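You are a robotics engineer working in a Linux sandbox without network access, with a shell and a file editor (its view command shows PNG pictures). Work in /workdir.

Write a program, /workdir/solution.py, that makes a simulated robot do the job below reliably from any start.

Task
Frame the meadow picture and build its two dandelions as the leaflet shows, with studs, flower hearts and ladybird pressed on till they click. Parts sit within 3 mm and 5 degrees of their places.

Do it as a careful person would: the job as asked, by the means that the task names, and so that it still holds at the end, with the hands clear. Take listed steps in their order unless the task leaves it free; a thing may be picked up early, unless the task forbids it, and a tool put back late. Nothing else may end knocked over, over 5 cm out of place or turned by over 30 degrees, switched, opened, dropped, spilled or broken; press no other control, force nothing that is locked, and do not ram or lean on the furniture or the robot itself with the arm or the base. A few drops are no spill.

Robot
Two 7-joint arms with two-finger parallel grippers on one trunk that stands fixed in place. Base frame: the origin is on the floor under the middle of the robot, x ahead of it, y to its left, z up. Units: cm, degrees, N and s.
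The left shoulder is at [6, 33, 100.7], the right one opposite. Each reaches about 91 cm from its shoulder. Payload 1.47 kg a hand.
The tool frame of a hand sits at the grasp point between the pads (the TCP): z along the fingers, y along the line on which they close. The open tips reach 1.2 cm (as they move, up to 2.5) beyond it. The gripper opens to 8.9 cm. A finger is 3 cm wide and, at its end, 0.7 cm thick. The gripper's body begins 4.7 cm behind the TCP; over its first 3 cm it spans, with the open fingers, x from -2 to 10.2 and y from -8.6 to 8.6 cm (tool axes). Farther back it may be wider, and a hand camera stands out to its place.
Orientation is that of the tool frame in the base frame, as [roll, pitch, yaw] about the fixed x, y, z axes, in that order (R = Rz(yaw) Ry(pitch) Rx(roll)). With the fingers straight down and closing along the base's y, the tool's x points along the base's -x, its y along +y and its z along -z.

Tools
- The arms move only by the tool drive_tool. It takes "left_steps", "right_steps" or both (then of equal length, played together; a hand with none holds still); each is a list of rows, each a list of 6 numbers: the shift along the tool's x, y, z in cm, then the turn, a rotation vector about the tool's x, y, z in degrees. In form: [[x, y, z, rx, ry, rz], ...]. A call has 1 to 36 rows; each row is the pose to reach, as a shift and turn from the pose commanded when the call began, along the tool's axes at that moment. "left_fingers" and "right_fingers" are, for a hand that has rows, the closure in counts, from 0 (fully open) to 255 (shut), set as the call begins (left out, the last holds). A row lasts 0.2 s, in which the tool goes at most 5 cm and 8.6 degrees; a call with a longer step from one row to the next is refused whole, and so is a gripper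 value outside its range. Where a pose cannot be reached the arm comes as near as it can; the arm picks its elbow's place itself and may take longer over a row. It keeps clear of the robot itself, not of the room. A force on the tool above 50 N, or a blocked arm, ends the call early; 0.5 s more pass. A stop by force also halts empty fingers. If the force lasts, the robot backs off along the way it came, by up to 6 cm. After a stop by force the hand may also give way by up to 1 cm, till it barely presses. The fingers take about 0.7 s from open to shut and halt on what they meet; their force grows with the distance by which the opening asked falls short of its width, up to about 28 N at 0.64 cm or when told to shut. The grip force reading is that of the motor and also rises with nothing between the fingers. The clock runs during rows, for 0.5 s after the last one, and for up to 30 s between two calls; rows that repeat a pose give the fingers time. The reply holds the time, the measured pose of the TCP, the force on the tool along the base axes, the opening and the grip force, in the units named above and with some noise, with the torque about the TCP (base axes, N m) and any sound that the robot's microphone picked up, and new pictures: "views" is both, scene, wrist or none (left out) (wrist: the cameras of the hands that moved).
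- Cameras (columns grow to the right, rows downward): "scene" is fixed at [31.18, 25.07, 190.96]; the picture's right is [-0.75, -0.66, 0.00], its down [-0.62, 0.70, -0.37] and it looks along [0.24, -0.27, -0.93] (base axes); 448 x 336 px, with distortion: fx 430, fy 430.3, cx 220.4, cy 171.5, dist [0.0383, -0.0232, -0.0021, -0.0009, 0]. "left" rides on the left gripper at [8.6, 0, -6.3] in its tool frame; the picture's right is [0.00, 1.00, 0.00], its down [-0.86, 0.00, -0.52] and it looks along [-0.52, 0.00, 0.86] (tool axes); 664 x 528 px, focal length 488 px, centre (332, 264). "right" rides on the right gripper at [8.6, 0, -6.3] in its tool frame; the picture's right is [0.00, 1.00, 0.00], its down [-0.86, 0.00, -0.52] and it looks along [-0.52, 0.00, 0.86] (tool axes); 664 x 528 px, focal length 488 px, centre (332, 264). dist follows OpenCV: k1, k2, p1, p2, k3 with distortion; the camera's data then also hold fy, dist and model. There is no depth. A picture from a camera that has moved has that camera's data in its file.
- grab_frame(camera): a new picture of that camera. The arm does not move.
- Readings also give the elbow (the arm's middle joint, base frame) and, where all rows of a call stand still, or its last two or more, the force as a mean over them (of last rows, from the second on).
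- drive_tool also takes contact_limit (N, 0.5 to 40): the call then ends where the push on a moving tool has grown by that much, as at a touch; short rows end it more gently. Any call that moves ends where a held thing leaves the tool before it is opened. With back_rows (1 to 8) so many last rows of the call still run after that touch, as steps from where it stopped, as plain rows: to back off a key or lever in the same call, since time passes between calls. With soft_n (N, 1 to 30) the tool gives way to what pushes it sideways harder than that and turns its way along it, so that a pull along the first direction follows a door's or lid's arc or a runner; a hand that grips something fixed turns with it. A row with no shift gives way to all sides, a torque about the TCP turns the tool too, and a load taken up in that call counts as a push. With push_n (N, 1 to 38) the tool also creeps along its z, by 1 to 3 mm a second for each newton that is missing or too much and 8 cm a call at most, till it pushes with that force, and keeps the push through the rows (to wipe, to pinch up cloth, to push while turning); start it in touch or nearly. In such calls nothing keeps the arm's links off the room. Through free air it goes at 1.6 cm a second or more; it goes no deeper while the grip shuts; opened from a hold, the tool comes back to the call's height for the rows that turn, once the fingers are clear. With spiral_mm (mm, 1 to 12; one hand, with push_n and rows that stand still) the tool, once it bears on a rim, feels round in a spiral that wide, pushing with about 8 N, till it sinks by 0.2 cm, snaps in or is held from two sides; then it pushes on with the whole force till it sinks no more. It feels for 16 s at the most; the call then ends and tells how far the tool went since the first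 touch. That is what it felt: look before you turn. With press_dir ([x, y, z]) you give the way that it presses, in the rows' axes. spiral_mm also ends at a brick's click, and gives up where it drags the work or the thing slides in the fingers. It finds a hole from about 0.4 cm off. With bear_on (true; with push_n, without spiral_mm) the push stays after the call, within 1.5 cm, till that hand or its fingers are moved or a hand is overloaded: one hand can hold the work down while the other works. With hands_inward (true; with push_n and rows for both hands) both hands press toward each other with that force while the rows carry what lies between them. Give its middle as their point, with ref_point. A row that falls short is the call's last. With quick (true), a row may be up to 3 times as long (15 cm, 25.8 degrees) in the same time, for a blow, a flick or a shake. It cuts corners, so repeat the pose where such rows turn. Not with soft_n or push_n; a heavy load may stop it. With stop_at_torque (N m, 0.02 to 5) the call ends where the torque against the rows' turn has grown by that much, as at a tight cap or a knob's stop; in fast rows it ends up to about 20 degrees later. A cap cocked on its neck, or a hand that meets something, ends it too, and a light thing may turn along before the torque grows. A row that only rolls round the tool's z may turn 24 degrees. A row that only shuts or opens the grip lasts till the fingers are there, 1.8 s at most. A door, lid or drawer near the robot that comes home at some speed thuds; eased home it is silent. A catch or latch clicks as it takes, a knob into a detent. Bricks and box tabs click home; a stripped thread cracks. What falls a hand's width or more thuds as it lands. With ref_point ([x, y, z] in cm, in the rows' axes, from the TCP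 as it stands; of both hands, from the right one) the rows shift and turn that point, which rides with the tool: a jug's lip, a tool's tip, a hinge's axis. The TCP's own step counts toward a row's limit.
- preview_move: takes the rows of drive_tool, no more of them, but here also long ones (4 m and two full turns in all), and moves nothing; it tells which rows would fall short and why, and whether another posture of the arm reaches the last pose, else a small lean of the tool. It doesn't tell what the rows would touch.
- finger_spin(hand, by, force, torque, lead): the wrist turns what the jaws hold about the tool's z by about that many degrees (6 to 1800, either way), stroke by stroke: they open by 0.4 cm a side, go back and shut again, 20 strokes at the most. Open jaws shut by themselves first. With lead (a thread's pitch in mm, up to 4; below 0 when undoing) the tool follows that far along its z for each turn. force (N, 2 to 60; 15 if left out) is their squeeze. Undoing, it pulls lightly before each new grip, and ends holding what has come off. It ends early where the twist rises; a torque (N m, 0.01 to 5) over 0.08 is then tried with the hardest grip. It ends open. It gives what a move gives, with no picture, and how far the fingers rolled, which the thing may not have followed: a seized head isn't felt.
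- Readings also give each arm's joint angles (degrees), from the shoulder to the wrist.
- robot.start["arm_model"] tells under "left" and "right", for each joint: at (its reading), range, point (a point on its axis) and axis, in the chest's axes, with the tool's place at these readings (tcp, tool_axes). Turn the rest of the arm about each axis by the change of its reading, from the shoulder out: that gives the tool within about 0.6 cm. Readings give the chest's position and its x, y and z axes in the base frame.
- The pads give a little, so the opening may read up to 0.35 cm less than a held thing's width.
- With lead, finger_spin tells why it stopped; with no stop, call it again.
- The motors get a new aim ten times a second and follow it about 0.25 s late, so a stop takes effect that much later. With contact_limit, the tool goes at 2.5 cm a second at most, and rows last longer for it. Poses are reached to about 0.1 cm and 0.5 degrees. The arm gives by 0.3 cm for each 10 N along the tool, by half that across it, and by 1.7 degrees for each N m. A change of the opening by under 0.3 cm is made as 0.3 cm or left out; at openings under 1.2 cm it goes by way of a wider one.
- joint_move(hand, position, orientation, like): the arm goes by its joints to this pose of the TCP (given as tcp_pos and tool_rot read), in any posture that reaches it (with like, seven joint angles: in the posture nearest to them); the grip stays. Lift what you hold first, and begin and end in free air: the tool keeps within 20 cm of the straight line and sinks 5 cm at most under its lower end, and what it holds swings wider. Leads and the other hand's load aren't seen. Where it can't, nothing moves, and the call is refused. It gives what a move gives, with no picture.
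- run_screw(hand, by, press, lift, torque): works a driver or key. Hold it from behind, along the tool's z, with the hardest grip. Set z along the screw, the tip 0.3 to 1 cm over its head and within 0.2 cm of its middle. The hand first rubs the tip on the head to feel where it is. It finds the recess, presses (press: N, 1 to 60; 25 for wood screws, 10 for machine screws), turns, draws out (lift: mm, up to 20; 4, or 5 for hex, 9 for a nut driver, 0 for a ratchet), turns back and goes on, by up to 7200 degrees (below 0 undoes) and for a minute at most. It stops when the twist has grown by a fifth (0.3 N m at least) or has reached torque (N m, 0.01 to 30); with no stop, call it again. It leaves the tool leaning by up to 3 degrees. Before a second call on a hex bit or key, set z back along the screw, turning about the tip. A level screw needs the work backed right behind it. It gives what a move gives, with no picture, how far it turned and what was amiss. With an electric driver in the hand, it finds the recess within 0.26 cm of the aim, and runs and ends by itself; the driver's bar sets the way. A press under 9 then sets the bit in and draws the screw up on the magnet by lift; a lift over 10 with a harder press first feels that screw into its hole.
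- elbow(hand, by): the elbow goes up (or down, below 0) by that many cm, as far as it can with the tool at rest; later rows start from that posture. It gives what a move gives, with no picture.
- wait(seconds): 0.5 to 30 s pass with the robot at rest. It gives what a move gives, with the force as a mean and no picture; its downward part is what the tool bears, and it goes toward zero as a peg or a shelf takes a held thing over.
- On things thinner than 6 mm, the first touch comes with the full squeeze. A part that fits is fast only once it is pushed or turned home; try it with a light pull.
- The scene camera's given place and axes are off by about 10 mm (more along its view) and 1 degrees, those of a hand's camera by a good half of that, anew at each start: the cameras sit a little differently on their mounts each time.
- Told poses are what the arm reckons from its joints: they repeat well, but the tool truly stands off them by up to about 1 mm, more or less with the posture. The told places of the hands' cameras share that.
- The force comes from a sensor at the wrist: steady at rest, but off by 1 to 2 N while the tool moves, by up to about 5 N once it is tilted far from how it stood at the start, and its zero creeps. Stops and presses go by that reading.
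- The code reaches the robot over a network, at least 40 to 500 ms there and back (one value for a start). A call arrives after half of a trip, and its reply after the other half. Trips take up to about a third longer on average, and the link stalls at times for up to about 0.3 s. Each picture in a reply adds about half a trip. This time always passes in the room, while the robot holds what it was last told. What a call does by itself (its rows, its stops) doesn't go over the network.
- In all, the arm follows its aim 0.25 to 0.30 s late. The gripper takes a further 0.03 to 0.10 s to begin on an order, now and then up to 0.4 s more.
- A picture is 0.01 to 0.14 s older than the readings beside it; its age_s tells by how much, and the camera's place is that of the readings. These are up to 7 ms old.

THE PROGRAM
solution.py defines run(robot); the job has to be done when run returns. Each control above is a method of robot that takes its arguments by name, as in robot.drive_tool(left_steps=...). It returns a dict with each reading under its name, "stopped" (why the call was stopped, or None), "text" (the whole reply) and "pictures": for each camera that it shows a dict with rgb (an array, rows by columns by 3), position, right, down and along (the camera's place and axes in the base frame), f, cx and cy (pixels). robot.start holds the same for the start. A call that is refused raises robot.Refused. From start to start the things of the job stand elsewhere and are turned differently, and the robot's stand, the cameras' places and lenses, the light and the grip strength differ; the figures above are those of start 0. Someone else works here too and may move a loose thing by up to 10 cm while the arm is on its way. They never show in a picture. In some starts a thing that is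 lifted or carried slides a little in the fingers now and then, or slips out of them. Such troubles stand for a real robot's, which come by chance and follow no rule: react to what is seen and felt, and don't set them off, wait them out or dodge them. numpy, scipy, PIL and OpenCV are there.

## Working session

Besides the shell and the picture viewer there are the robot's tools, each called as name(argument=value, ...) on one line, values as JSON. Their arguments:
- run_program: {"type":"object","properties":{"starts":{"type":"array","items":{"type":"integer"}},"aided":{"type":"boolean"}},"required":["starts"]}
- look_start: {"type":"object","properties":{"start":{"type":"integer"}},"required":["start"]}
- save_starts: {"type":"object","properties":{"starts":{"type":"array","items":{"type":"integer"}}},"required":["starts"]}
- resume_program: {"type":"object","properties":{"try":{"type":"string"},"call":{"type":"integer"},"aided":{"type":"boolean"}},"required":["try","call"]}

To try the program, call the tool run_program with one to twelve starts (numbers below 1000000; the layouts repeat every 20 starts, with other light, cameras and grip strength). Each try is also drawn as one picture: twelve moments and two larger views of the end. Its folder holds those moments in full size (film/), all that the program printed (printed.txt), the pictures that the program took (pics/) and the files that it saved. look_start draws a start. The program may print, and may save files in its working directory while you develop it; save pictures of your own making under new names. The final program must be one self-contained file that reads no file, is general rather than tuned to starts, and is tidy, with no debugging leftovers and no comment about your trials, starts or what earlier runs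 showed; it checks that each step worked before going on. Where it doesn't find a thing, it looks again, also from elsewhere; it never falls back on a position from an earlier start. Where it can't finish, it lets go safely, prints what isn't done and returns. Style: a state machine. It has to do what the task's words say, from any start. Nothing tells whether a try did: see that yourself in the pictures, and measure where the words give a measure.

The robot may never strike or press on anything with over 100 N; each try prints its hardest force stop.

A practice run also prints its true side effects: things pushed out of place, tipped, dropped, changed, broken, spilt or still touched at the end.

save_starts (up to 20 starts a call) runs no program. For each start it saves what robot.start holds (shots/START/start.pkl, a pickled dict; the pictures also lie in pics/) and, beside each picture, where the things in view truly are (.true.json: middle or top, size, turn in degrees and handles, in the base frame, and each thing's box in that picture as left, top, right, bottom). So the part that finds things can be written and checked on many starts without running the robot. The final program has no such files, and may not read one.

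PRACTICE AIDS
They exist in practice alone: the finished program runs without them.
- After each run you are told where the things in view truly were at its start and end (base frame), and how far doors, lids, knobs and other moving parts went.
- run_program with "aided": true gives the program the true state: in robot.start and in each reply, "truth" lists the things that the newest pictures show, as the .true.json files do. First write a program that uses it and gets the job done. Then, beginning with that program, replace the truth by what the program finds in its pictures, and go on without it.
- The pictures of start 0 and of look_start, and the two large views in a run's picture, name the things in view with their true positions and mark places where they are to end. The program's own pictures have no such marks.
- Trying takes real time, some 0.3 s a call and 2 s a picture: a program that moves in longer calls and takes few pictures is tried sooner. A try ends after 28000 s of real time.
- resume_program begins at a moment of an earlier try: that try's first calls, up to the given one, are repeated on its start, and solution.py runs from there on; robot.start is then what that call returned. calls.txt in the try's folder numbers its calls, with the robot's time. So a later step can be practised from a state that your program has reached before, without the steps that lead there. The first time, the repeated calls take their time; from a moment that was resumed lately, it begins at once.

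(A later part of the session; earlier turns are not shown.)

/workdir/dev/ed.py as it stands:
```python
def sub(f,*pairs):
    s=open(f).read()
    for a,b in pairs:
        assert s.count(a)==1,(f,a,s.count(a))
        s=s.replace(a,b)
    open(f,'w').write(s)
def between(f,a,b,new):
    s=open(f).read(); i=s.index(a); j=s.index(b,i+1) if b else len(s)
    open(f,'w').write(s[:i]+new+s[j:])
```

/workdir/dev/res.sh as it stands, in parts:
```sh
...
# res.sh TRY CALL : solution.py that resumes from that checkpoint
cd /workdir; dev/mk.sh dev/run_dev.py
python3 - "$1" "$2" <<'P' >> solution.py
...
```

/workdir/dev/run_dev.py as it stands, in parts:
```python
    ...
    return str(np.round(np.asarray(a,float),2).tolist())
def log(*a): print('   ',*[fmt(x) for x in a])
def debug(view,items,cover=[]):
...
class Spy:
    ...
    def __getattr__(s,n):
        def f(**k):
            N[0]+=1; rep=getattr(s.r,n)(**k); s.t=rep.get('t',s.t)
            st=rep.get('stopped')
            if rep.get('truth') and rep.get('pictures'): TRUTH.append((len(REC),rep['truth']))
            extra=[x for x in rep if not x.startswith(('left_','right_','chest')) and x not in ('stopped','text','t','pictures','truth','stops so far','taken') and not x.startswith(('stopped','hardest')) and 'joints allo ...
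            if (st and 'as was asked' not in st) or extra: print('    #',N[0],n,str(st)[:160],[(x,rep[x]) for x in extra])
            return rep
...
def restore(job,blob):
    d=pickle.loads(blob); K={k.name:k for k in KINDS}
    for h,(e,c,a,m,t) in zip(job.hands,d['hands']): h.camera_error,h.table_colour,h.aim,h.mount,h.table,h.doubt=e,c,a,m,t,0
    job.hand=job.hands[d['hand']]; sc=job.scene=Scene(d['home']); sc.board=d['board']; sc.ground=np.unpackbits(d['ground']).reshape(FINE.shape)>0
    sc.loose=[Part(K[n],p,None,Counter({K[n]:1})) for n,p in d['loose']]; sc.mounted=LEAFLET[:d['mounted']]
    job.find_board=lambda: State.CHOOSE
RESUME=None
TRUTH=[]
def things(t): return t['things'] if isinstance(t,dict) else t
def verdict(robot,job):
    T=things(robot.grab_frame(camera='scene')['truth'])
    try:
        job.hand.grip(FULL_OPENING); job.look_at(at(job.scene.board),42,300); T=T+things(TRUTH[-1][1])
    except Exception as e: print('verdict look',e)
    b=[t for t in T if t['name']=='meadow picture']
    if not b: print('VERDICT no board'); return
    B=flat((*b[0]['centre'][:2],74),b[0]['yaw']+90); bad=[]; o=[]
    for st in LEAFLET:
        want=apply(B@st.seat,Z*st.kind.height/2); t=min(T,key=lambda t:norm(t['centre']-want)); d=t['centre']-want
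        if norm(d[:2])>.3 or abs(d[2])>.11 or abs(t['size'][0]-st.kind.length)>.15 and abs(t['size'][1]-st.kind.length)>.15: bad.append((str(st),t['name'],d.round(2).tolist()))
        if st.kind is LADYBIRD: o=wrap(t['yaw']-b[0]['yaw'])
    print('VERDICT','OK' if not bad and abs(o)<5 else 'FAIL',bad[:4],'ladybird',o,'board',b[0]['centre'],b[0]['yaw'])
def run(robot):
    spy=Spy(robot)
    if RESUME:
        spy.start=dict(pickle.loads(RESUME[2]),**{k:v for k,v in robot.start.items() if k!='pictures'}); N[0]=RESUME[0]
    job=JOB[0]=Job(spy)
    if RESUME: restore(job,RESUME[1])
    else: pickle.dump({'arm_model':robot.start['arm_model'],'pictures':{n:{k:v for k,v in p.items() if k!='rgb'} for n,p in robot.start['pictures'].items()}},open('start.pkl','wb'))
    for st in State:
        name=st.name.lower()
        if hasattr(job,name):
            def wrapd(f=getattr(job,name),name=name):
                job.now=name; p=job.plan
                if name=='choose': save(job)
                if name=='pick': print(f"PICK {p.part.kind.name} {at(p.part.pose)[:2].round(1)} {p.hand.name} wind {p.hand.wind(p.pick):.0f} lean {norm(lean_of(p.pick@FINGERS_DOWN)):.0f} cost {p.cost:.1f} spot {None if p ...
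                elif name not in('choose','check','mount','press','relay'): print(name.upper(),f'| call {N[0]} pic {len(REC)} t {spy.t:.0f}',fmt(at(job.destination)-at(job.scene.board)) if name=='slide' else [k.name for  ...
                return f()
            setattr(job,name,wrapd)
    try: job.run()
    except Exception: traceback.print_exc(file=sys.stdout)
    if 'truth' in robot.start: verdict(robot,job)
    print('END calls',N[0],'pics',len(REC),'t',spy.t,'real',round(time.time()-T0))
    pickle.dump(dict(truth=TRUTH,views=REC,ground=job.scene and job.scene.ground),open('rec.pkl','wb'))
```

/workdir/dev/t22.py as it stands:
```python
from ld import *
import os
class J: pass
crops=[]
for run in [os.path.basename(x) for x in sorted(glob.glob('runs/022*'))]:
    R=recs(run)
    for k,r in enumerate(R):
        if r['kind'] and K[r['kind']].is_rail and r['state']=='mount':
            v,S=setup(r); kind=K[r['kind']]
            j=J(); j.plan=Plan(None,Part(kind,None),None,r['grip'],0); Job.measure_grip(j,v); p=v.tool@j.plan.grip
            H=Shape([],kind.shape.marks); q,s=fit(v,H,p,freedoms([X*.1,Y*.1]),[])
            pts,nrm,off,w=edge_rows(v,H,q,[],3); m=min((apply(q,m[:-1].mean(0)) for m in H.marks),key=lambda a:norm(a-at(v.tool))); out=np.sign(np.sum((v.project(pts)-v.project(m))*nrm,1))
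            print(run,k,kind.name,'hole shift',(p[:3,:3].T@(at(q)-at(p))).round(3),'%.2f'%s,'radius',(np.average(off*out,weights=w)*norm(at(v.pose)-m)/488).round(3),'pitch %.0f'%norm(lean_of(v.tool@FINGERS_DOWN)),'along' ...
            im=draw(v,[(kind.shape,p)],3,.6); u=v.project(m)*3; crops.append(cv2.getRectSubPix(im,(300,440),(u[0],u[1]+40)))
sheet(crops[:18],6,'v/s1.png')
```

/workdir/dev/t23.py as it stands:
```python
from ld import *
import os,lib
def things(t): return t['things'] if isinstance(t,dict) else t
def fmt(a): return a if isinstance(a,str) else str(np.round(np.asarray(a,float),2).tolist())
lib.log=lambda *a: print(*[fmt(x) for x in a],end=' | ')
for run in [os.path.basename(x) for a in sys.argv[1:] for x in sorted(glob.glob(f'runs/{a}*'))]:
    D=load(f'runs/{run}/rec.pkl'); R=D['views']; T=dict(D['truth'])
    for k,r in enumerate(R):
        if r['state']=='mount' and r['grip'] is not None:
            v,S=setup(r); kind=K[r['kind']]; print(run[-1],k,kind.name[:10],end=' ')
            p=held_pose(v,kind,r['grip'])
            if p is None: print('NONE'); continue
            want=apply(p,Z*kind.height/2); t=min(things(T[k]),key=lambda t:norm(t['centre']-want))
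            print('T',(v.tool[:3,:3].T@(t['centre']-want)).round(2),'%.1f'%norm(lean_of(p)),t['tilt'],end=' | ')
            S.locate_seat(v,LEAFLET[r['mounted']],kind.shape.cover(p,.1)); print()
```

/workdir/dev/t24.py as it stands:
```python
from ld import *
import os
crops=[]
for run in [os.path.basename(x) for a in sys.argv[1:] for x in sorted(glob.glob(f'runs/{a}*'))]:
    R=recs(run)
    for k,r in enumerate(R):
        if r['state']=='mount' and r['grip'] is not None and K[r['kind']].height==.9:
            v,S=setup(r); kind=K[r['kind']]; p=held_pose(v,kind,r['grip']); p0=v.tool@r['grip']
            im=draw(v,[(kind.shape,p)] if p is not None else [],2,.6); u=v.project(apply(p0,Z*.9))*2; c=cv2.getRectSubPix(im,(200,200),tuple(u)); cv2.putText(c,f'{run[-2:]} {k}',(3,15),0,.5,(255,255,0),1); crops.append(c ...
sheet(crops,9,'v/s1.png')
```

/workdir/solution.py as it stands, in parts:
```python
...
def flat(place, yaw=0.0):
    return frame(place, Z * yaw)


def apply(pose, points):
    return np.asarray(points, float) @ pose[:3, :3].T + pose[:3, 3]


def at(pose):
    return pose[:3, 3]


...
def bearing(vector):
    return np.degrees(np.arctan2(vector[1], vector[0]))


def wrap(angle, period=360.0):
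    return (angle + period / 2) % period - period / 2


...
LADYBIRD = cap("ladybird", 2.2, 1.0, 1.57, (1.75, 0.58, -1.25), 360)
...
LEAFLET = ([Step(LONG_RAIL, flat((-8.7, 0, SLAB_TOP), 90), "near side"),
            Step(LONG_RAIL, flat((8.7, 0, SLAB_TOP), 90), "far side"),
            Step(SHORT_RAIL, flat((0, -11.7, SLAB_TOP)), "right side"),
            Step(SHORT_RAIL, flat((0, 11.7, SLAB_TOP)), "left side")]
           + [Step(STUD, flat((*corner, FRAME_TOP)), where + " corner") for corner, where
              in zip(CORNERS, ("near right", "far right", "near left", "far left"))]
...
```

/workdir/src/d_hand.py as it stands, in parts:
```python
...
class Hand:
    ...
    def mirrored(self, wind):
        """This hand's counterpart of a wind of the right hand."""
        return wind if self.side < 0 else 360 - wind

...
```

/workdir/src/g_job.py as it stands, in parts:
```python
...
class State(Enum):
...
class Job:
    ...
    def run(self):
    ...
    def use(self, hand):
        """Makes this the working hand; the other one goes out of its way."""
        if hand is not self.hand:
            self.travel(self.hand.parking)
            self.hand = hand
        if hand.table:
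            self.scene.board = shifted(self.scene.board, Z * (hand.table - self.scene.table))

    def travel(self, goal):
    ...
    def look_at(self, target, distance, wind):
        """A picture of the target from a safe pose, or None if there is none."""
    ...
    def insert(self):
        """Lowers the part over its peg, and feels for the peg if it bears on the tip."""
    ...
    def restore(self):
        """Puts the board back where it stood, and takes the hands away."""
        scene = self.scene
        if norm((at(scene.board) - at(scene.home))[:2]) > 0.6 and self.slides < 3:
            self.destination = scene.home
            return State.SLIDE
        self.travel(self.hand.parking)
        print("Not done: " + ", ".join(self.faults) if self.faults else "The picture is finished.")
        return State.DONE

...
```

```bash
cd /workdir && python3 - <<'E'
import sys; sys.path.insert(0,'dev')
from ed import *
sub('src/g_job.py',('''        self.travel(self.hand.parking)
        print("Not done: "''','''        if self.look_at(at(scene.board), 42, self.hand.mirrored(300)) is None:
            self.travel(self.hand.parking)
        print("Not done: "'''),('''and takes the hands away."""''','''and takes the hand away to where it sees the picture."""'''))
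sub('dev/run_dev.py',
('''def log(*a): print('   ',*[fmt(x) for x in a])''','''import builtins
LOG=open('log.txt','w',buffering=1)
def quiet(*a,**k): builtins.print(*a,file=LOG)
def print(*a,**k): builtins.print(*a,f'[call {N[0]} pic {len(REC)}]'); quiet(*a)
def log(*a):
    quiet('   ',*[fmt(x) for x in a])
    if a[0] in('LOST','spiral'): builtins.print('   ',*[fmt(x) for x in a],JOB[0].plan.part.kind.name,f'[call {N[0]} pic {len(REC)}]')'''),
('''if (st and 'as was asked' not in st) or extra: print(''','''if (st and 'as was asked' not in st) or extra: (quiet if 'spiral_mm' in k else print)('''),
('''job.find_board=lambda: State.CHOOSE''','''job.calibrated=True; job.find_board=lambda: State.CHOOSE'''),
('''if name=='pick': print(f"PICK''','''if name=='pick': quiet(f"PICK'''),
('''elif name not in('choose','check','mount','press','relay'): print(name.upper()''','''elif name not in('choose','check','align','insert','press'): (print if name in('search','set_aside','retake','refind_board','find_lost') else quiet)(name.upper()'''),
('traceback.print_exc(file=sys.stdout)','print(traceback.format_exc())'))
between('dev/run_dev.py','def verdict','def run(robot)','''def verdict(robot,job):
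    T=[]
    try:
        if job.holding or job.steps: print('VERDICT FAIL unfinished'); return
        for p,d in (((0,0,0),42),((-3.6,-7,2),18),((0,0,0),42)):
            job.look_at(apply(job.scene.board,p),d,job.hand.mirrored(300)); T+=things(TRUTH[-1][1])
    except Exception as e: print('verdict look',e)
    b=[t for t in T if t['name']=='meadow picture']
    if not b: print('VERDICT no board'); return
    c=[t['centre'][:2] for t in T if t['name']=='corner stud']; c=np.unique(c,axis=0)
    yaw=b[0]['yaw']+90
    if len(c)==4: c=c[np.argsort(c[:,1])]; yaw=bearing(c[2:].mean(0)-c[:2].mean(0))-90
    B=flat((*b[0]['centre'][:2],74),yaw); bad=[]; o=99
    for st in LEAFLET:
        want=apply(B@st.seat,Z*st.kind.height/2); t=min(T,key=lambda t:norm(t['centre']-want)); d=t['centre']-want
        if norm(d[:2])>.3 or abs(d[2])>.11 or abs(max(t['size'][:2])-st.kind.length)>.15: bad.append((str(st),t['name'],d.round(2).tolist()))
        if st.kind is LADYBIRD: o=wrap(t['yaw']-b[0]['yaw'])
    b0=next((t for _,tt in [(0,robot.start['truth'])]+TRUTH for t in things(tt) if t['name']=='meadow picture'))
    print('VERDICT','OK' if not bad and abs(o)<5 else 'FAIL',bad[:4],'ladybird',o,'board moved',(np.array(b[0]['centre'])-b0['centre']).round(1).tolist(),b[0]['yaw']-b0['yaw'])
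''')
E
sed -i "s/'mount'/'align'/g" dev/t18.py dev/t19.py dev/t20.py dev/t21.py dev/t22.py dev/t23.py dev/t24.py; dev/mk.sh dev/run_dev.py; python3 -m pyflakes solution.py 2>&1 | head
```

```text
python3.13: No module named pyflakes
```

run_program(starts=[0,2,3,7,8,9,10,11,12,13,14,15], aided=true)

```text
start 0: the program ran to its end; ended at 602 s after 198 calls; force stops 0; side effects: none; picture: runs/023_start0/film.png
truly, at the start (base frame, cm): long frame rail middle [46.1, 1.5, 74.9], turned -90.0 degrees; short frame rail middle [78.2, -31.9, 74.9], turned 98.0 degrees; long frame rail middle [52.2, -1.7, 74.9], turned -95.0 degrees; short frame rail middle [59.9, -36.0, 74.9], turned 91.0 degrees; calyx middle [58.3, 29.6, 74.4], turned -48.0 degrees; wide petal ring middle [52.0, 21.1, 74.4], turned -24.0 degrees; small petal ring middle [69.1, 24.2, 74.4], turned 82.0 degrees; calyx middle [76.1, 34.0, 74.4], turned 49.0 degrees; wide petal ring middle [61.0, 20.1, 74.4], turned -55.0 degrees; small petal ring middle [81.2, 26.6, 74.4], turned -8.0 degrees; corner stud middle [65.0, -24.3, 74.7], turned -154.0 degrees; corner stud middle [45.5, -31.3, 74.7], turned -47.0 degrees; corner stud middle [45.7, -22.6, 74.7], turned -114.0 degrees; corner stud middle [67.2, -33.1, 74.7], turned 20.0 degrees; flower heart middle [66.8, 39.1, 74.7], turned -75.0 degrees; flower heart middle [45.6, 20.0, 74.7], turned 61.0 degrees
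truly, at the end (base frame, cm): long frame rail middle [46.1, 1.5, 74.9], turned -90.0 degrees; short frame rail middle [78.2, -31.9, 74.9], turned 98.0 degrees; long frame rail middle [58.4, 1.9, 76.8], turned -92.0 degrees; short frame rail middle [59.9, -36.0, 74.9], turned 91.0 degrees; calyx middle [58.3, 29.6, 74.4], turned -48.0 degrees; wide petal ring middle [52.0, 21.1, 74.4], turned -24.0 degrees; small petal ring middle [69.1, 24.2, 74.4], turned 82.0 degrees; calyx middle [76.1, 34.0, 74.4], turned 49.0 degrees; wide petal ring middle [61.0, 20.1, 74.4], turned -55.0 degrees; small petal ring middle [81.2, 26.6, 74.4], turned -8.0 degrees; corner stud middle [65.0, -24.3, 74.7], turned -154.0 degrees; corner stud middle [45.5, -31.3, 74.7], turned -47.0 degrees; corner stud middle [45.7, -22.6, 74.7], turned -114.0 degrees; corner stud middle [67.2, -33.1, 74.7], turned 20.0 degrees; flower heart middle [66.8, 39.1, 74.7], turned -75.0 degrees; flower heart middle [45.6, 20.0, 74.7], turned 61.0 degrees
    # 79 drive_tool stopped in row 4 (left hand): the held thing left the tool; the commanded pose is now the measured one [] [call 79 pic 23]
INSERT: stopped in row 4 (left hand): the held thing left the tool; the commanded pose is now the measured one [call 79 pic 23]
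FIND_LOST | call 81 pic 23 t 228  [call 81 pic 23]
    LOST [58.08, -3.68, 83.32] long rail [call 81 pic 23]
PICK: the long rail is not where it was [call 94 pic 25]
SEARCH | call 96 pic 25 t 270 ['long rail'] [call 96 pic 25]
SEARCH | call 125 pic 33 t 375 ['long rail'] [call 125 pic 33]
    spiral [-0.52, 0.86] [-0.02, -0.13, 0.26] long rail [call 148 pic 40]
RETAKE | call 152 pic 41 t 473  [call 152 pic 41]
SET_ASIDE | call 156 pic 41 t 483  [call 156 pic 41]
    spiral [0.47, 0.06] [0.13, 0.58, 0.22] long rail [call 177 pic 46]
RETAKE | call 181 pic 47 t 562  [call 181 pic 47]
SET_ASIDE | call 185 pic 47 t 571  [call 185 pic 47]
    # 186 drive_tool stopped in row 3 (left hand): the held thing left the tool; the commanded pose is now the measured one [] [call 186 pic 47]
RELAY: stopped in row 3 (left hand): the held thing left the tool; the commanded pose is now the measured one [call 186 pic 47]
FIND_LOST | call 188 pic 47 t 577  [call 188 pic 47]
    LOST [58.25, 7.21, 83.96] long rail [call 188 pic 47]
Not done: long rail (near side), long rail (far side), short rail (right side), short rail (left side), stud (near right corner), stud (far right corner), stud (near left corner), stud (far left corner), calyx (left flower), calyx (right flower), yellow wide ring (left flower), white wide ring (right flower), orange small ring (left flower), grey small ring (right flower), yellow heart (left flower), brown heart (right flower), ladybird (meadow) [call 198 pic 49]
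VERDICT FAIL unfinished [call 198 pic 49]
END calls 198 pics 49 t 602.4 real 741 [call 198 pic 49]

start 2: the program ran to its end; ended at 1247 s after 505 calls; force stops 0; side effects: none; picture: runs/023_start2/film.png
truly, at the start (base frame, cm): long frame rail middle [55.6, -4.8, 74.9], turned 90.0 degrees; short frame rail middle [76.2, -22.0, 74.9], turned 7.0 degrees; long frame rail middle [61.5, -2.9, 74.9], turned 92.0 degrees; short frame rail middle [77.2, -27.8, 74.9], turned 0.0 degrees; calyx middle [84.1, 15.5, 74.4], turned -89.0 degrees; wide petal ring middle [60.9, 26.4, 74.4], turned 77.0 degrees; small petal ring middle [61.4, 17.8, 74.4], turned 43.0 degrees; calyx middle [70.5, 32.9, 74.4], turned 150.0 degrees; wide petal ring middle [80.4, 28.4, 74.4], turned 163.0 degrees; small petal ring middle [74.7, 18.5, 74.4], turned 108.0 degrees; corner stud middle [63.1, -31.5, 74.7], turned 44.0 degrees; corner stud middle [76.6, -35.9, 74.7], turned 65.0 degrees; corner stud middle [64.0, -43.1, 74.7], turned 13.0 degrees; corner stud middle [60.3, -20.5, 74.7], turned 154.0 degrees; flower heart middle [54.3, 13.9, 74.7], turned -139.0 degrees; flower heart middle [69.7, 15.6, 74.7], turned -7.0 degrees
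truly, at the end (base frame, cm): long frame rail middle [85.3, -3.4, 76.1], turned -90.0 degrees; short frame rail middle [76.5, -15.1, 76.1], turned 0.0 degrees; long frame rail middle [67.9, -3.4, 76.1], turned 90.0 degrees; short frame rail middle [76.5, 8.3, 76.1], turned 0.0 degrees; calyx middle [79.5, -6.4, 76.1], turned -89.0 degrees; wide petal ring middle [78.7, 1.7, 77.0], turned 62.0 degrees; small petal ring middle [78.7, 1.7, 77.9], turned 28.0 degrees; calyx middle [78.7, 1.7, 76.1], turned 105.0 degrees; wide petal ring middle [79.4, -6.4, 77.0], turned 135.0 degrees; small petal ring middle [79.4, -6.4, 77.9], turned 94.0 degrees; corner stud middle [85.2, -15.2, 77.7], turned 58.0 degrees; corner stud middle [67.8, 8.2, 77.7], turned 109.0 degrees; corner stud middle [85.2, 8.2, 77.7], turned 59.0 degrees; corner stud middle [67.8, -15.2, 77.7], turned 155.0 degrees; flower heart middle [78.7, 1.7, 79.2], turned -140.0 degrees; flower heart middle [79.5, -6.5, 79.2], turned -52.0 degrees
RETAKE | call 333 pic 69 t 866  [call 333 pic 69]
    spiral [0.34] [0.01, 0.02, 0.29] ladybird [call 476 pic 96]
The picture is finished. [call 497 pic 100]
VERDICT no board [call 505 pic 103]
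END calls 505 pics 103 t 1246.4 real 1121 [call 505 pic 103]

start 3: the program did not end by itself; ended at 162 s after 60 calls; force stops 0; side effects: none; picture: runs/023_start3/film.png
truly, at the start (base frame, cm): long frame rail middle [46.6, -1.7, 74.9], turned -90.0 degrees; short frame rail middle [68.6, -21.7, 74.9], turned 12.0 degrees; long frame rail middle [52.4, 2.3, 74.9], turned -88.0 degrees; short frame rail middle [78.6, -34.0, 74.9], turned -30.0 degrees; calyx middle [61.8, 15.1, 74.4], turned 0.0 degrees; wide petal ring middle [43.8, 28.7, 74.4], turned -132.0 degrees; small petal ring middle [53.6, 19.0, 74.4], turned 174.0 degrees; calyx middle [70.6, 15.0, 74.4], turned 101.0 degrees; wide petal ring middle [54.8, 36.3, 74.4], turned 127.0 degrees; small petal ring middle [60.1, 22.2, 74.4], turned -179.0 degrees; corner stud middle [45.8, -27.4, 74.7], turned 10.0 degrees; corner stud middle [59.5, -33.6, 74.7], turned -22.0 degrees; corner stud middle [54.8, -27.3, 74.7], turned -132.0 degrees; corner stud middle [44.2, -19.0, 74.7], turned 140.0 degrees; flower heart middle [41.8, 18.0, 74.7], turned -179.0 degrees; flower heart middle [47.6, 21.7, 74.7], turned -32.0 degrees
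truly, at the end (base frame, cm): long frame rail middle [46.6, -1.7, 74.9], turned -90.0 degrees; short frame rail middle [68.6, -21.7, 74.9], turned 12.0 degrees; long frame rail middle [52.4, 2.3, 74.9], turned -88.0 degrees; short frame rail middle [78.6, -34.0, 74.9], turned -30.0 degrees; calyx middle [61.8, 15.1, 74.4], turned 0.0 degrees; wide petal ring middle [43.8, 28.7, 74.4], turned -132.0 degrees; small petal ring middle [53.6, 19.0, 74.4], turned 174.0 degrees; calyx middle [70.6, 15.0, 74.4], turned 101.0 degrees; wide petal ring middle [54.8, 36.3, 74.4], turned 127.0 degrees; small petal ring middle [60.1, 22.2, 74.4], turned -179.0 degrees; corner stud middle [45.8, -27.4, 74.7], turned 10.0 degrees; corner stud middle [59.5, -33.6, 74.7], turned -22.0 degrees; corner stud middle [54.8, -27.3, 74.7], turned -132.0 degrees; corner stud middle [44.2, -19.0, 74.7], turned 140.0 degrees; flower heart middle [41.8, 18.0, 74.7], turned -179.0 degrees; flower heart middle [47.6, 21.7, 74.7], turned -32.0 degrees

start 7: the program ran to its end; ended at 866 s after 461 calls; force stops 0; side effects: none; picture: runs/023_start7/film.png
truly, at the start (base frame, cm): long frame rail middle [41.5, 3.6, 74.9], turned 89.0 degrees; short frame rail middle [55.4, -25.3, 74.9], turned 162.0 degrees; long frame rail middle [47.4, -3.3, 74.9], turned -84.0 degrees; short frame rail middle [38.0, -23.9, 74.9], turned 86.0 degrees; calyx middle [66.0, 17.4, 74.4], turned -140.0 degrees; wide petal ring middle [61.6, 28.2, 74.4], turned -141.0 degrees; small petal ring middle [39.8, 21.6, 74.4], turned 122.0 degrees; calyx middle [50.2, 29.6, 74.4], turned -73.0 degrees; wide petal ring middle [54.7, 17.9, 74.4], turned -127.0 degrees; small petal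 ring middle [76.4, 25.4, 74.4], turned -174.0 degrees; corner stud middle [49.7, -38.3, 74.7], turned -105.0 degrees; corner stud middle [42.7, -25.5, 74.7], turned 23.0 degrees; corner stud middle [40.1, -38.6, 74.7], turned -27.0 degrees; corner stud middle [54.2, -35.3, 74.7], turned -96.0 degrees; flower heart middle [43.2, 27.6, 74.7], turned -138.0 degrees; flower heart middle [47.6, 21.4, 74.7], turned -147.0 degrees
truly, at the end (base frame, cm): long frame rail middle [70.4, -3.7, 76.1], turned -90.0 degrees; short frame rail middle [61.6, -15.3, 76.1], turned 180.0 degrees; long frame rail middle [53.1, -3.5, 76.1], turned -90.0 degrees; short frame rail middle [61.7, 8.1, 76.1], turned 180.0 degrees; calyx middle [63.9, 1.6, 76.1], turned -140.0 degrees; wide petal ring middle [63.9, 1.5, 77.0], turned -170.0 degrees; small petal ring middle [63.9, 1.6, 77.9], turned 107.0 degrees; calyx middle [64.6, -6.6, 76.1], turned -89.0 degrees; wide petal ring middle [64.6, -6.5, 77.0], turned -141.0 degrees; small petal ring middle [64.7, -6.6, 77.9], turned 157.0 degrees; corner stud middle [53.0, 8.2, 77.7], turned -61.0 degrees; corner stud middle [52.9, -15.2, 77.7], turned 38.0 degrees; corner stud middle [70.4, 8.1, 77.7], turned 17.0 degrees; corner stud middle [70.3, -15.3, 77.7], turned -82.0 degrees; flower heart middle [63.9, 1.6, 79.2], turned -168.0 degrees; flower heart middle [64.7, -6.6, 79.2], turned 137.0 degrees
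RETAKE | call 287 pic 61 t 567  [call 287 pic 61]
The picture is finished. [call 453 pic 90]
VERDICT no board [call 461 pic 93]
END calls 461 pics 93 t 865.5 real 911 [call 461 pic 93]

start 8: the program ran to its end; ended at 952 s after 463 calls; force stops 1, the hardest at 50 N; side effects: none; picture: runs/023_start8/film.png
truly, at the start (base frame, cm): long frame rail middle [42.3, 6.6, 74.9], turned 92.0 degrees; short frame rail middle [62.9, -16.0, 74.9], turned 3.0 degrees; long frame rail middle [48.2, -0.6, 74.9], turned -90.0 degrees; short frame rail middle [67.8, -34.4, 74.9], turned 125.0 degrees; calyx middle [40.7, 42.5, 74.4], turned -26.0 degrees; wide petal ring middle [67.5, 30.5, 74.4], turned -61.0 degrees; small petal ring middle [60.6, 31.6, 74.4], turned -175.0 degrees; calyx middle [78.0, 34.7, 74.4], turned 161.0 degrees; wide petal ring middle [65.2, 20.0, 74.4], turned 138.0 degrees; small petal ring middle [57.2, 40.8, 74.4], turned 77.0 degrees; corner stud middle [35.8, 14.3, 74.7], turned -108.0 degrees; corner stud middle [42.1, -28.2, 74.7], turned -37.0 degrees; corner stud middle [41.2, -21.0, 74.7], turned -109.0 degrees; corner stud middle [51.5, -23.5, 74.7], turned 111.0 degrees; flower heart middle [57.6, 22.3, 74.7], turned -123.0 degrees; flower heart middle [51.6, 34.1, 74.7], turned -77.0 degrees
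truly, at the end (base frame, cm): long frame rail middle [70.4, 1.4, 76.1], turned -90.0 degrees; short frame rail middle [61.6, -10.3, 76.1], turned 0.0 degrees; long frame rail middle [53.0, 1.5, 76.1], turned -90.0 degrees; short frame rail middle [61.7, 13.0, 76.1], turned 180.0 degrees; calyx middle [63.9, 6.5, 76.1], turned -60.0 degrees; wide petal ring middle [63.9, 6.5, 77.0], turned -100.0 degrees; small petal ring middle [63.8, 6.5, 77.9], turned 155.0 degrees; calyx middle [64.7, -1.7, 76.1], turned 152.0 degrees; wide petal ring middle [64.6, -1.7, 77.0], turned 137.0 degrees; small petal ring middle [64.6, -1.7, 77.9], turned 32.0 degrees; corner stud middle [53.0, 13.1, 77.7], turned -122.0 degrees; corner stud middle [70.4, 13.0, 77.7], turned -8.0 degrees; corner stud middle [70.3, -10.4, 77.7], turned -79.0 degrees; corner stud middle [52.9, -10.3, 77.7], turned 126.0 degrees; flower heart middle [63.9, 6.6, 79.2], turned -137.0 degrees; flower heart middle [64.7, -1.6, 79.2], turned -76.0 degrees
    # 255 drive_tool stopped in row 1 (left hand): the force on the tool passed its limit at 50 N (the readings are from after the stop); the commanded pose is now the measured one [] [call 255 pic 56]
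PICK: stopped in row 1 (left hand): the force on the tool passed its limit at 50 N (the readings are from after the stop); the commanded pose is now the measured one [call 255 pic 56]
PICK: the calyx is not where it was [call 260 pic 57]
The picture is finished. [call 455 pic 91]
VERDICT no board [call 463 pic 94]
END calls 463 pics 94 t 951.3 real 946 [call 463 pic 94]

start 9: the program ran to its end; ended at 794 s after 278 calls; force stops 0; side effects: none; picture: runs/023_start9/film.png
truly, at the start (base frame, cm): long frame rail middle [40.1, 2.6, 74.9], turned -88.0 degrees; short frame rail middle [59.5, -22.7, 74.9], turned -3.0 degrees; long frame rail middle [45.9, 0.9, 74.9], turned -88.0 degrees; short frame rail middle [62.2, -27.8, 74.9], turned 0.0 degrees; calyx middle [74.2, 14.5, 74.4], turned -83.0 degrees; wide petal ring middle [44.3, 20.6, 74.4], turned 7.0 degrees; small petal ring middle [77.8, 21.5, 74.4], turned -150.0 degrees; calyx middle [57.2, 18.7, 74.4], turned 41.0 degrees; wide petal ring middle [48.2, 31.1, 74.4], turned 38.0 degrees; small petal ring middle [59.2, 37.6, 74.4], turned -17.0 degrees; corner stud middle [42.8, -15.1, 74.7], turned -26.0 degrees; corner stud middle [45.4, -38.6, 74.7], turned -101.0 degrees; corner stud middle [52.3, -34.0, 74.7], turned 102.0 degrees; corner stud middle [49.1, -30.0, 74.7], turned -89.0 degrees; flower heart middle [66.1, 32.0, 74.7], turned -44.0 degrees; flower heart middle [64.0, 15.6, 74.7], turned -61.0 degrees
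truly, at the end (base frame, cm): long frame rail middle [70.2, -3.8, 76.1], turned 91.0 degrees; short frame rail middle [61.6, -15.6, 76.1], turned 1.0 degrees; long frame rail middle [52.8, -3.9, 76.1], turned -90.0 degrees; short frame rail middle [62.2, -27.8, 74.9], turned 0.0 degrees; calyx middle [74.2, 14.5, 74.4], turned -83.0 degrees; wide petal ring middle [44.3, 20.6, 74.4], turned 7.0 degrees; calyx middle [57.2, 18.7, 74.4], turned 41.0 degrees; wide petal ring middle [48.2, 31.1, 74.4], turned 38.0 degrees; small petal ring middle [59.2, 37.6, 74.4], turned -17.0 degrees; corner stud middle [42.8, -15.1, 74.7], turned -26.0 degrees; corner stud middle [45.4, -38.6, 74.7], turned -101.0 degrees; corner stud middle [52.3, -34.0, 74.7], turned 102.0 degrees; corner stud middle [49.1, -30.0, 74.7], turned -89.0 degrees; flower heart middle [66.1, 32.0, 74.7], turned -44.0 degrees; flower heart middle [64.0, 15.6, 74.7], turned -61.0 degrees; ladybird button middle [59.8, -42.9, 74.8], turned 19.0 degrees
PICK: the fingers met something at the long rail [call 79 pic 23]
PICK: the long rail is not where it was [call 84 pic 24]
SEARCH | call 86 pic 24 t 253 ['long rail'] [call 86 pic 24]
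SEARCH | call 119 pic 32 t 372 ['long rail'] [call 119 pic 32]
SEARCH | call 175 pic 49 t 541 ['long rail'] [call 175 pic 49]
    # 237 joint_move stopped (right hand): the held thing left the tool; the commanded pose is now the measured one [] [call 237 pic 62]
ALIGN: stopped (right hand): the held thing left the tool; the commanded pose is now the measured one [call 237 pic 62]
FIND_LOST | call 239 pic 62 t 703  [call 239 pic 62]
    LOST [61.73, -22.54, 84.25] short rail [call 239 pic 62]
    spiral [1.73, 0.67] [-0.01, -0.02, 1.19] short rail [call 257 pic 67]
INSERT: the short rail did not go onto its peg [call 257 pic 67]
INSERT: the short rail is no longer held [call 266 pic 70]
FIND_LOST | call 268 pic 70 t 770  [call 268 pic 70]
    LOST [56.0, -15.06, 83.36] short rail [call 268 pic 70]
Not done: short rail (right side), short rail (left side), stud (near right corner), stud (far right corner), stud (near left corner), stud (far left corner), calyx (left flower), calyx (right flower), yellow wide ring (left flower), white wide ring (right flower), orange small ring (left flower), grey small ring (right flower), yellow heart (left flower), brown heart (right flower), ladybird (meadow) [call 278 pic 72]
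VERDICT FAIL unfinished [call 278 pic 72]
END calls 278 pics 72 t 793.7 real 886 [call 278 pic 72]

start 10: the program did not end by itself; ended at 91 s after 34 calls; force stops 0; side effects: none; picture: runs/023_start10/film.png
truly, at the start (base frame, cm): long frame rail middle [40.1, -6.8, 74.9], turned -92.0 degrees; short frame rail middle [50.1, -31.7, 74.9], turned 93.0 degrees; long frame rail middle [47.0, -1.7, 74.9], turned -95.0 degrees; short frame rail middle [71.0, -35.7, 74.9], turned 21.0 degrees; calyx middle [63.8, 24.7, 74.4], turned 164.0 degrees; wide petal ring middle [42.5, 28.5, 74.4], turned -83.0 degrees; small petal ring middle [67.0, 15.9, 74.4], turned -158.0 degrees; calyx middle [61.0, 36.3, 74.4], turned 18.0 degrees; wide petal ring middle [55.4, 19.9, 74.4], turned 80.0 degrees; small petal ring middle [47.5, 16.9, 74.4], turned -12.0 degrees; corner stud middle [61.0, -43.3, 74.7], turned 41.0 degrees; corner stud middle [43.2, -31.2, 74.7], turned 88.0 degrees; corner stud middle [50.5, -47.3, 74.7], turned -25.0 degrees; corner stud middle [45.4, -43.5, 74.7], turned -148.0 degrees; flower heart middle [39.7, 20.2, 74.7], turned 12.0 degrees; flower heart middle [56.7, 29.0, 74.7], turned -82.0 degrees
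truly, at the end (base frame, cm): long frame rail middle [40.1, -6.8, 74.9], turned -92.0 degrees; short frame rail middle [50.1, -31.7, 74.9], turned 93.0 degrees; long frame rail middle [47.0, -1.7, 74.9], turned -95.0 degrees; short frame rail middle [71.0, -35.7, 74.9], turned 21.0 degrees; calyx middle [63.8, 24.7, 74.4], turned 164.0 degrees; wide petal ring middle [42.5, 28.5, 74.4], turned -83.0 degrees; small petal ring middle [67.0, 15.9, 74.4], turned -158.0 degrees; calyx middle [61.0, 36.3, 74.4], turned 18.0 degrees; wide petal ring middle [55.4, 19.9, 74.4], turned 80.0 degrees; small petal ring middle [47.5, 16.9, 74.4], turned -12.0 degrees; corner stud middle [61.0, -43.3, 74.7], turned 41.0 degrees; corner stud middle [43.2, -31.2, 74.7], turned 88.0 degrees; corner stud middle [50.5, -47.3, 74.7], turned -25.0 degrees; corner stud middle [45.4, -43.5, 74.7], turned -148.0 degrees; flower heart middle [39.7, 20.2, 74.7], turned 12.0 degrees; flower heart middle [56.7, 29.0, 74.7], turned -82.0 degrees

start 11: the program ran to its end; ended at 1212 s after 516 calls; force stops 0; side effects: none; picture: runs/023_start11/film.png
truly, at the start (base frame, cm): long frame rail middle [45.5, -8.4, 74.9], turned -82.0 degrees; short frame rail middle [66.1, -47.7, 74.9], turned 72.0 degrees; long frame rail middle [53.4, -11.0, 74.9], turned -90.0 degrees; short frame rail middle [65.1, -32.8, 74.9], turned 4.0 degrees; calyx middle [53.3, 16.5, 74.4], turned 98.0 degrees; wide petal ring middle [83.4, 16.8, 74.4], turned 98.0 degrees; small petal ring middle [61.9, 11.1, 74.4], turned -173.0 degrees; calyx middle [71.3, 22.7, 74.4], turned 69.0 degrees; wide petal ring middle [46.8, 28.7, 74.4], turned 174.0 degrees; small petal ring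 middle [75.1, 11.5, 74.4], turned -95.0 degrees; corner stud middle [70.6, -25.3, 74.7], turned 144.0 degrees; corner stud middle [54.7, -52.3, 74.7], turned -100.0 degrees; corner stud middle [56.2, -42.7, 74.7], turned -30.0 degrees; corner stud middle [47.6, -29.3, 74.7], turned -161.0 degrees; flower heart middle [63.6, 26.9, 74.7], turned 29.0 degrees; flower heart middle [64.1, 16.5, 74.7], turned -85.0 degrees
truly, at the end (base frame, cm): long frame rail middle [75.2, -8.6, 76.1], turned 90.0 degrees; short frame rail middle [66.4, -20.2, 76.1], turned 0.0 degrees; long frame rail middle [57.8, -8.5, 76.1], turned -90.0 degrees; short frame rail middle [66.5, 3.1, 76.1], turned 0.0 degrees; calyx middle [68.6, -3.4, 76.1], turned 99.0 degrees; wide petal ring middle [68.6, -3.3, 77.0], turned 63.0 degrees; small petal ring middle [68.6, -3.3, 77.9], turned 172.0 degrees; calyx middle [69.4, -11.6, 76.1], turned 61.0 degrees; wide petal ring middle [69.4, -11.5, 77.0], turned 143.0 degrees; small petal ring middle [69.4, -11.5, 77.9], turned -127.0 degrees; corner stud middle [75.1, -20.2, 77.7], turned 144.0 degrees; corner stud middle [75.2, 3.2, 77.7], turned -42.0 degrees; corner stud middle [57.8, 3.2, 77.7], turned 14.0 degrees; corner stud middle [57.7, -20.2, 77.7], turned -146.0 degrees; flower heart middle [68.7, -3.3, 79.2], turned -2.0 degrees; flower heart middle [69.4, -11.5, 79.2], turned -116.0 degrees
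PICK: the fingers met something at the short rail [call 138 pic 34]
PICK: the short rail is not where it was [call 143 pic 35]
SEARCH | call 145 pic 35 t 391 ['short rail'] [call 145 pic 35]
RETAKE | call 169 pic 40 t 458  [call 169 pic 40]
RETAKE | call 334 pic 69 t 834  [call 334 pic 69]
The picture is finished. [call 508 pic 100]
VERDICT no board [call 516 pic 103]
END calls 516 pics 103 t 1211.8 real 1082 [call 516 pic 103]

start 12: the program ran to its end; ended at 691 s after 260 calls; force stops 0; side effects: none; picture: runs/023_start12/film.png
truly, at the start (base frame, cm): long frame rail middle [41.5, -12.1, 74.9], turned -85.0 degrees; short frame rail middle [60.7, -32.2, 74.9], turned 11.0 degrees; long frame rail middle [47.0, -14.4, 74.9], turned -90.0 degrees; short frame rail middle [68.4, -43.6, 74.9], turned 173.0 degrees; calyx middle [51.4, 13.8, 74.4], turned 174.0 degrees; wide petal ring middle [71.6, 14.5, 74.4], turned -130.0 degrees; small petal ring middle [45.2, 23.9, 74.4], turned -132.0 degrees; calyx middle [61.2, 11.6, 74.4], turned -63.0 degrees; wide petal ring middle [65.5, 24.6, 74.4], turned -110.0 degrees; small petal ring middle [47.8, 4.1, 74.4], turned 81.0 degrees; corner stud middle [48.4, -49.1, 74.7], turned 39.0 degrees; corner stud middle [52.5, -39.2, 74.7], turned -132.0 degrees; corner stud middle [37.2, -36.8, 74.7], turned -84.0 degrees; corner stud middle [47.2, -53.5, 74.7], turned -129.0 degrees; flower heart middle [84.1, 11.4, 74.7], turned -133.0 degrees; flower heart middle [35.8, -5.4, 74.7], turned 141.0 degrees
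truly, at the end (base frame, cm): long frame rail middle [67.8, -13.6, 76.1], turned -90.0 degrees; short frame rail middle [59.2, -25.2, 76.1], turned 0.0 degrees; long frame rail middle [50.3, -13.6, 76.1], turned -90.0 degrees; short frame rail middle [59.0, -1.9, 76.1], turned -179.0 degrees; calyx middle [51.4, 13.8, 74.4], turned 174.0 degrees; wide petal ring middle [71.6, 14.5, 74.4], turned -130.0 degrees; small petal ring middle [45.2, 23.9, 74.4], turned -132.0 degrees; calyx middle [61.2, 11.6, 74.4], turned -63.0 degrees; wide petal ring middle [65.5, 24.6, 74.4], turned -110.0 degrees; small petal ring middle [47.8, 4.1, 74.4], turned 81.0 degrees; corner stud middle [67.8, -25.3, 77.7], turned 70.0 degrees; corner stud middle [50.4, -25.3, 77.7], turned -116.0 degrees; corner stud middle [50.3, -1.9, 77.7], turned -39.0 degrees; corner stud middle [67.7, -1.9, 77.7], turned -113.0 degrees; flower heart middle [84.1, 11.4, 74.7], turned -133.0 degrees; flower heart middle [35.8, -5.4, 74.7], turned 141.0 degrees
    spiral [-0.13, 0.03] [0.05, -0.02, -0.14] short rail [call 157 pic 39]
No way was found to bring a calyx to its seat. [call 254 pic 56]
SEARCH | call 254 pic 56 t 671 [] [call 254 pic 56]
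No way was found to bring a calyx to its seat. [call 254 pic 56]
SEARCH | call 254 pic 56 t 671 [] [call 254 pic 56]
No way was found to bring a calyx to its seat. [call 254 pic 56]
Not done: calyx (left flower), calyx (right flower), yellow wide ring (left flower), white wide ring (right flower), orange small ring (left flower), grey small ring (right flower), yellow heart (left flower), brown heart (right flower), ladybird (meadow) [call 260 pic 56]
VERDICT FAIL unfinished [call 260 pic 56]
END calls 260 pics 56 t 691.0 real 772 [call 260 pic 56]

start 13: the program ran to its end; ended at 1133 s after 493 calls; force stops 0; side effects: none; picture: runs/023_start13/film.png
truly, at the start (base frame, cm): long frame rail middle [45.0, 10.2, 74.9], turned -100.0 degrees; short frame rail middle [69.8, -28.6, 74.9], turned 76.0 degrees; long frame rail middle [52.9, -2.0, 74.9], turned -92.0 degrees; short frame rail middle [53.8, -35.0, 74.9], turned 0.0 degrees; calyx middle [64.2, 21.1, 74.4], turned 151.0 degrees; wide petal ring middle [89.8, 33.0, 74.4], turned 128.0 degrees; small petal ring middle [54.4, 26.8, 74.4], turned -113.0 degrees; calyx middle [48.1, 35.8, 74.4], turned -77.0 degrees; wide petal ring middle [62.0, 30.4, 74.4], turned 11.0 degrees; small petal ring middle [44.5, 27.2, 74.4], turned 134.0 degrees; corner stud middle [69.0, -14.7, 74.7], turned 105.0 degrees; corner stud middle [43.8, -15.3, 74.7], turned -8.0 degrees; corner stud middle [46.4, -10.3, 74.7], turned -34.0 degrees; corner stud middle [55.7, -24.9, 74.7], turned 2.0 degrees; flower heart middle [72.2, 31.8, 74.7], turned 78.0 degrees; flower heart middle [66.7, 41.9, 74.7], turned 174.0 degrees
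truly, at the end (base frame, cm): long frame rail middle [75.3, 1.2, 76.1], turned 90.0 degrees; short frame rail middle [66.6, -10.5, 76.1], turned 180.0 degrees; long frame rail middle [58.0, 1.3, 76.1], turned -90.0 degrees; short frame rail middle [66.6, 12.9, 76.1], turned -180.0 degrees; calyx middle [68.8, 6.4, 76.1], turned 120.0 degrees; wide petal ring middle [68.7, 6.4, 77.0], turned 99.0 degrees; small petal ring middle [68.8, 6.4, 77.9], turned -142.0 degrees; calyx middle [69.6, -1.8, 76.1], turned -91.0 degrees; wide petal ring middle [69.5, -1.8, 77.0], turned -18.0 degrees; small petal ring middle [69.5, -1.7, 77.9], turned 102.0 degrees; corner stud middle [75.3, -10.5, 77.7], turned 106.0 degrees; corner stud middle [57.9, 12.9, 77.7], turned 7.0 degrees; corner stud middle [57.9, -10.5, 77.7], turned -34.0 degrees; corner stud middle [75.3, 12.9, 77.7], turned 32.0 degrees; flower heart middle [68.8, 6.4, 79.2], turned 48.0 degrees; flower heart middle [69.6, -1.8, 79.2], turned 130.0 degrees
RETAKE | call 153 pic 39 t 404  [call 153 pic 39]
RETAKE | call 303 pic 66 t 741  [call 303 pic 66]
The picture is finished. [call 485 pic 97]
VERDICT OK [] ladybird -1.0 board moved [-0.1, -0.3, 0.0] 0.0 [call 493 pic 100]
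END calls 493 pics 100 t 1132.8 real 1056 [call 493 pic 100]

start 14: the program ran to its end; ended at 1274 s after 488 calls; force stops 0; side effects: none; picture: runs/023_start14/film.png
truly, at the start (base frame, cm): long frame rail middle [42.4, 3.6, 74.9], turned -92.0 degrees; short frame rail middle [61.5, -16.2, 74.9], turned -4.0 degrees; long frame rail middle [48.4, -0.7, 74.9], turned -89.0 degrees; short frame rail middle [60.4, -28.0, 74.9], turned 4.0 degrees; calyx middle [44.3, 27.5, 74.4], turned -14.0 degrees; wide petal ring middle [69.5, 24.6, 74.4], turned -120.0 degrees; small petal ring middle [85.5, 27.0, 74.4], turned -160.0 degrees; calyx middle [62.0, 38.5, 74.4], turned 49.0 degrees; wide petal ring middle [43.2, 38.6, 74.4], turned 132.0 degrees; small petal ring middle [77.1, 31.8, 74.4], turned 149.0 degrees; corner stud middle [37.5, -7.5, 74.7], turned -150.0 degrees; corner stud middle [39.7, -19.9, 74.7], turned 58.0 degrees; corner stud middle [42.1, -39.5, 74.7], turned 74.0 degrees; corner stud middle [41.2, -15.8, 74.7], turned 153.0 degrees; flower heart middle [60.1, 21.4, 74.7], turned 143.0 degrees; flower heart middle [35.6, 23.8, 74.7], turned 165.0 degrees
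truly, at the end (base frame, cm): long frame rail middle [70.5, 1.7, 76.1], turned -89.0 degrees; short frame rail middle [62.0, -10.2, 76.1], turned 1.0 degrees; long frame rail middle [53.1, 1.4, 76.1], turned -89.0 degrees; short frame rail middle [61.6, 13.3, 76.1], turned -179.0 degrees; calyx middle [64.0, 6.7, 76.1], turned -43.0 degrees; wide petal ring middle [63.9, 6.7, 77.0], turned -134.0 degrees; small petal ring middle [63.9, 6.7, 77.9], turned -175.0 degrees; calyx middle [64.9, -1.5, 76.1], turned 20.0 degrees; wide petal ring middle [64.9, -1.4, 77.0], turned 88.0 degrees; small petal ring middle [64.9, -1.4, 77.9], turned 121.0 degrees; corner stud middle [52.9, 13.1, 77.7], turned -153.0 degrees; corner stud middle [70.7, -10.0, 77.7], turned 103.0 degrees; corner stud middle [70.3, 13.4, 77.7], turned 167.0 degrees; corner stud middle [53.3, -10.3, 77.7], turned 154.0 degrees; flower heart middle [63.9, 6.8, 79.2], turned 129.0 degrees; flower heart middle [64.8, -1.4, 79.2], turned 151.0 degrees
PICK: the long rail is not where it was [call 93 pic 26]
SEARCH | call 95 pic 26 t 296 ['long rail'] [call 95 pic 26]
    spiral [0.31] [0.05, 0.12, 0.35] ladybird [call 469 pic 94]
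The picture is finished. [call 480 pic 96]
VERDICT no board [call 488 pic 99]
END calls 488 pics 99 t 1273.4 real 1095 [call 488 pic 99]

start 15: the program ran to its end; ended at 1006 s after 425 calls; force stops 0; side effects: none; picture: runs/023_start15/film.png
truly, at the start (base frame, cm): long frame rail middle [46.6, 2.2, 74.9], turned -89.0 degrees; short frame rail middle [66.2, -17.1, 74.9], turned 5.0 degrees; long frame rail middle [52.9, -0.7, 74.9], turned -92.0 degrees; short frame rail middle [70.3, -31.4, 74.9], turned 130.0 degrees; calyx middle [48.8, 32.6, 74.4], turned -28.0 degrees; wide petal ring middle [67.0, 30.1, 74.4], turned -162.0 degrees; small petal ring middle [56.6, 23.3, 74.4], turned -89.0 degrees; calyx middle [86.7, 30.9, 74.4], turned -112.0 degrees; wide petal ring middle [69.3, 20.9, 74.4], turned -133.0 degrees; small petal ring middle [43.6, 24.9, 74.4], turned 160.0 degrees; corner stud middle [58.1, -27.9, 74.7], turned 19.0 degrees; corner stud middle [54.0, -31.4, 74.7], turned 163.0 degrees; corner stud middle [44.1, -36.1, 74.7], turned 144.0 degrees; corner stud middle [54.2, -22.0, 74.7], turned 30.0 degrees; flower heart middle [55.4, 36.2, 74.7], turned -34.0 degrees; flower heart middle [41.3, 11.6, 74.7], turned 9.0 degrees
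truly, at the end (base frame, cm): long frame rail middle [61.9, -4.1, 76.1], turned 91.0 degrees; short frame rail middle [53.4, -16.0, 76.1], turned 1.0 degrees; long frame rail middle [44.4, -4.5, 76.1], turned -89.0 degrees; short frame rail middle [53.0, 7.5, 76.1], turned -179.0 degrees; calyx middle [55.3, 0.9, 76.1], turned -72.0 degrees; wide petal ring middle [55.4, 0.9, 77.0], turned 168.0 degrees; small petal ring middle [55.4, 0.9, 77.9], turned -119.0 degrees; calyx middle [56.2, -7.3, 76.1], turned -126.0 degrees; wide petal ring middle [56.2, -7.3, 77.0], turned -133.0 degrees; small petal ring middle [56.2, -7.3, 77.9], turned 131.0 degrees; corner stud middle [62.0, -15.9, 77.7], turned 35.0 degrees; corner stud middle [44.3, 7.3, 77.7], turned -151.0 degrees; corner stud middle [61.7, 7.5, 77.7], turned -168.0 degrees; corner stud middle [44.6, -16.1, 77.7], turned 47.0 degrees; flower heart middle [55.3, 0.9, 79.2], turned -63.0 degrees; flower heart middle [41.3, 11.6, 74.7], turned 9.0 degrees
No way was found to bring a brown heart to its seat. [call 420 pic 84]
SEARCH | call 420 pic 84 t 995 [] [call 420 pic 84]
No way was found to bring a brown heart to its seat. [call 420 pic 84]
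SEARCH | call 420 pic 84 t 995 [] [call 420 pic 84]
No way was found to bring a brown heart to its seat. [call 420 pic 84]
Not done: brown heart (right flower), ladybird (meadow) [call 425 pic 84]
VERDICT FAIL unfinished [call 425 pic 84]
END calls 425 pics 84 t 1005.9 real 918 [call 425 pic 84]
```

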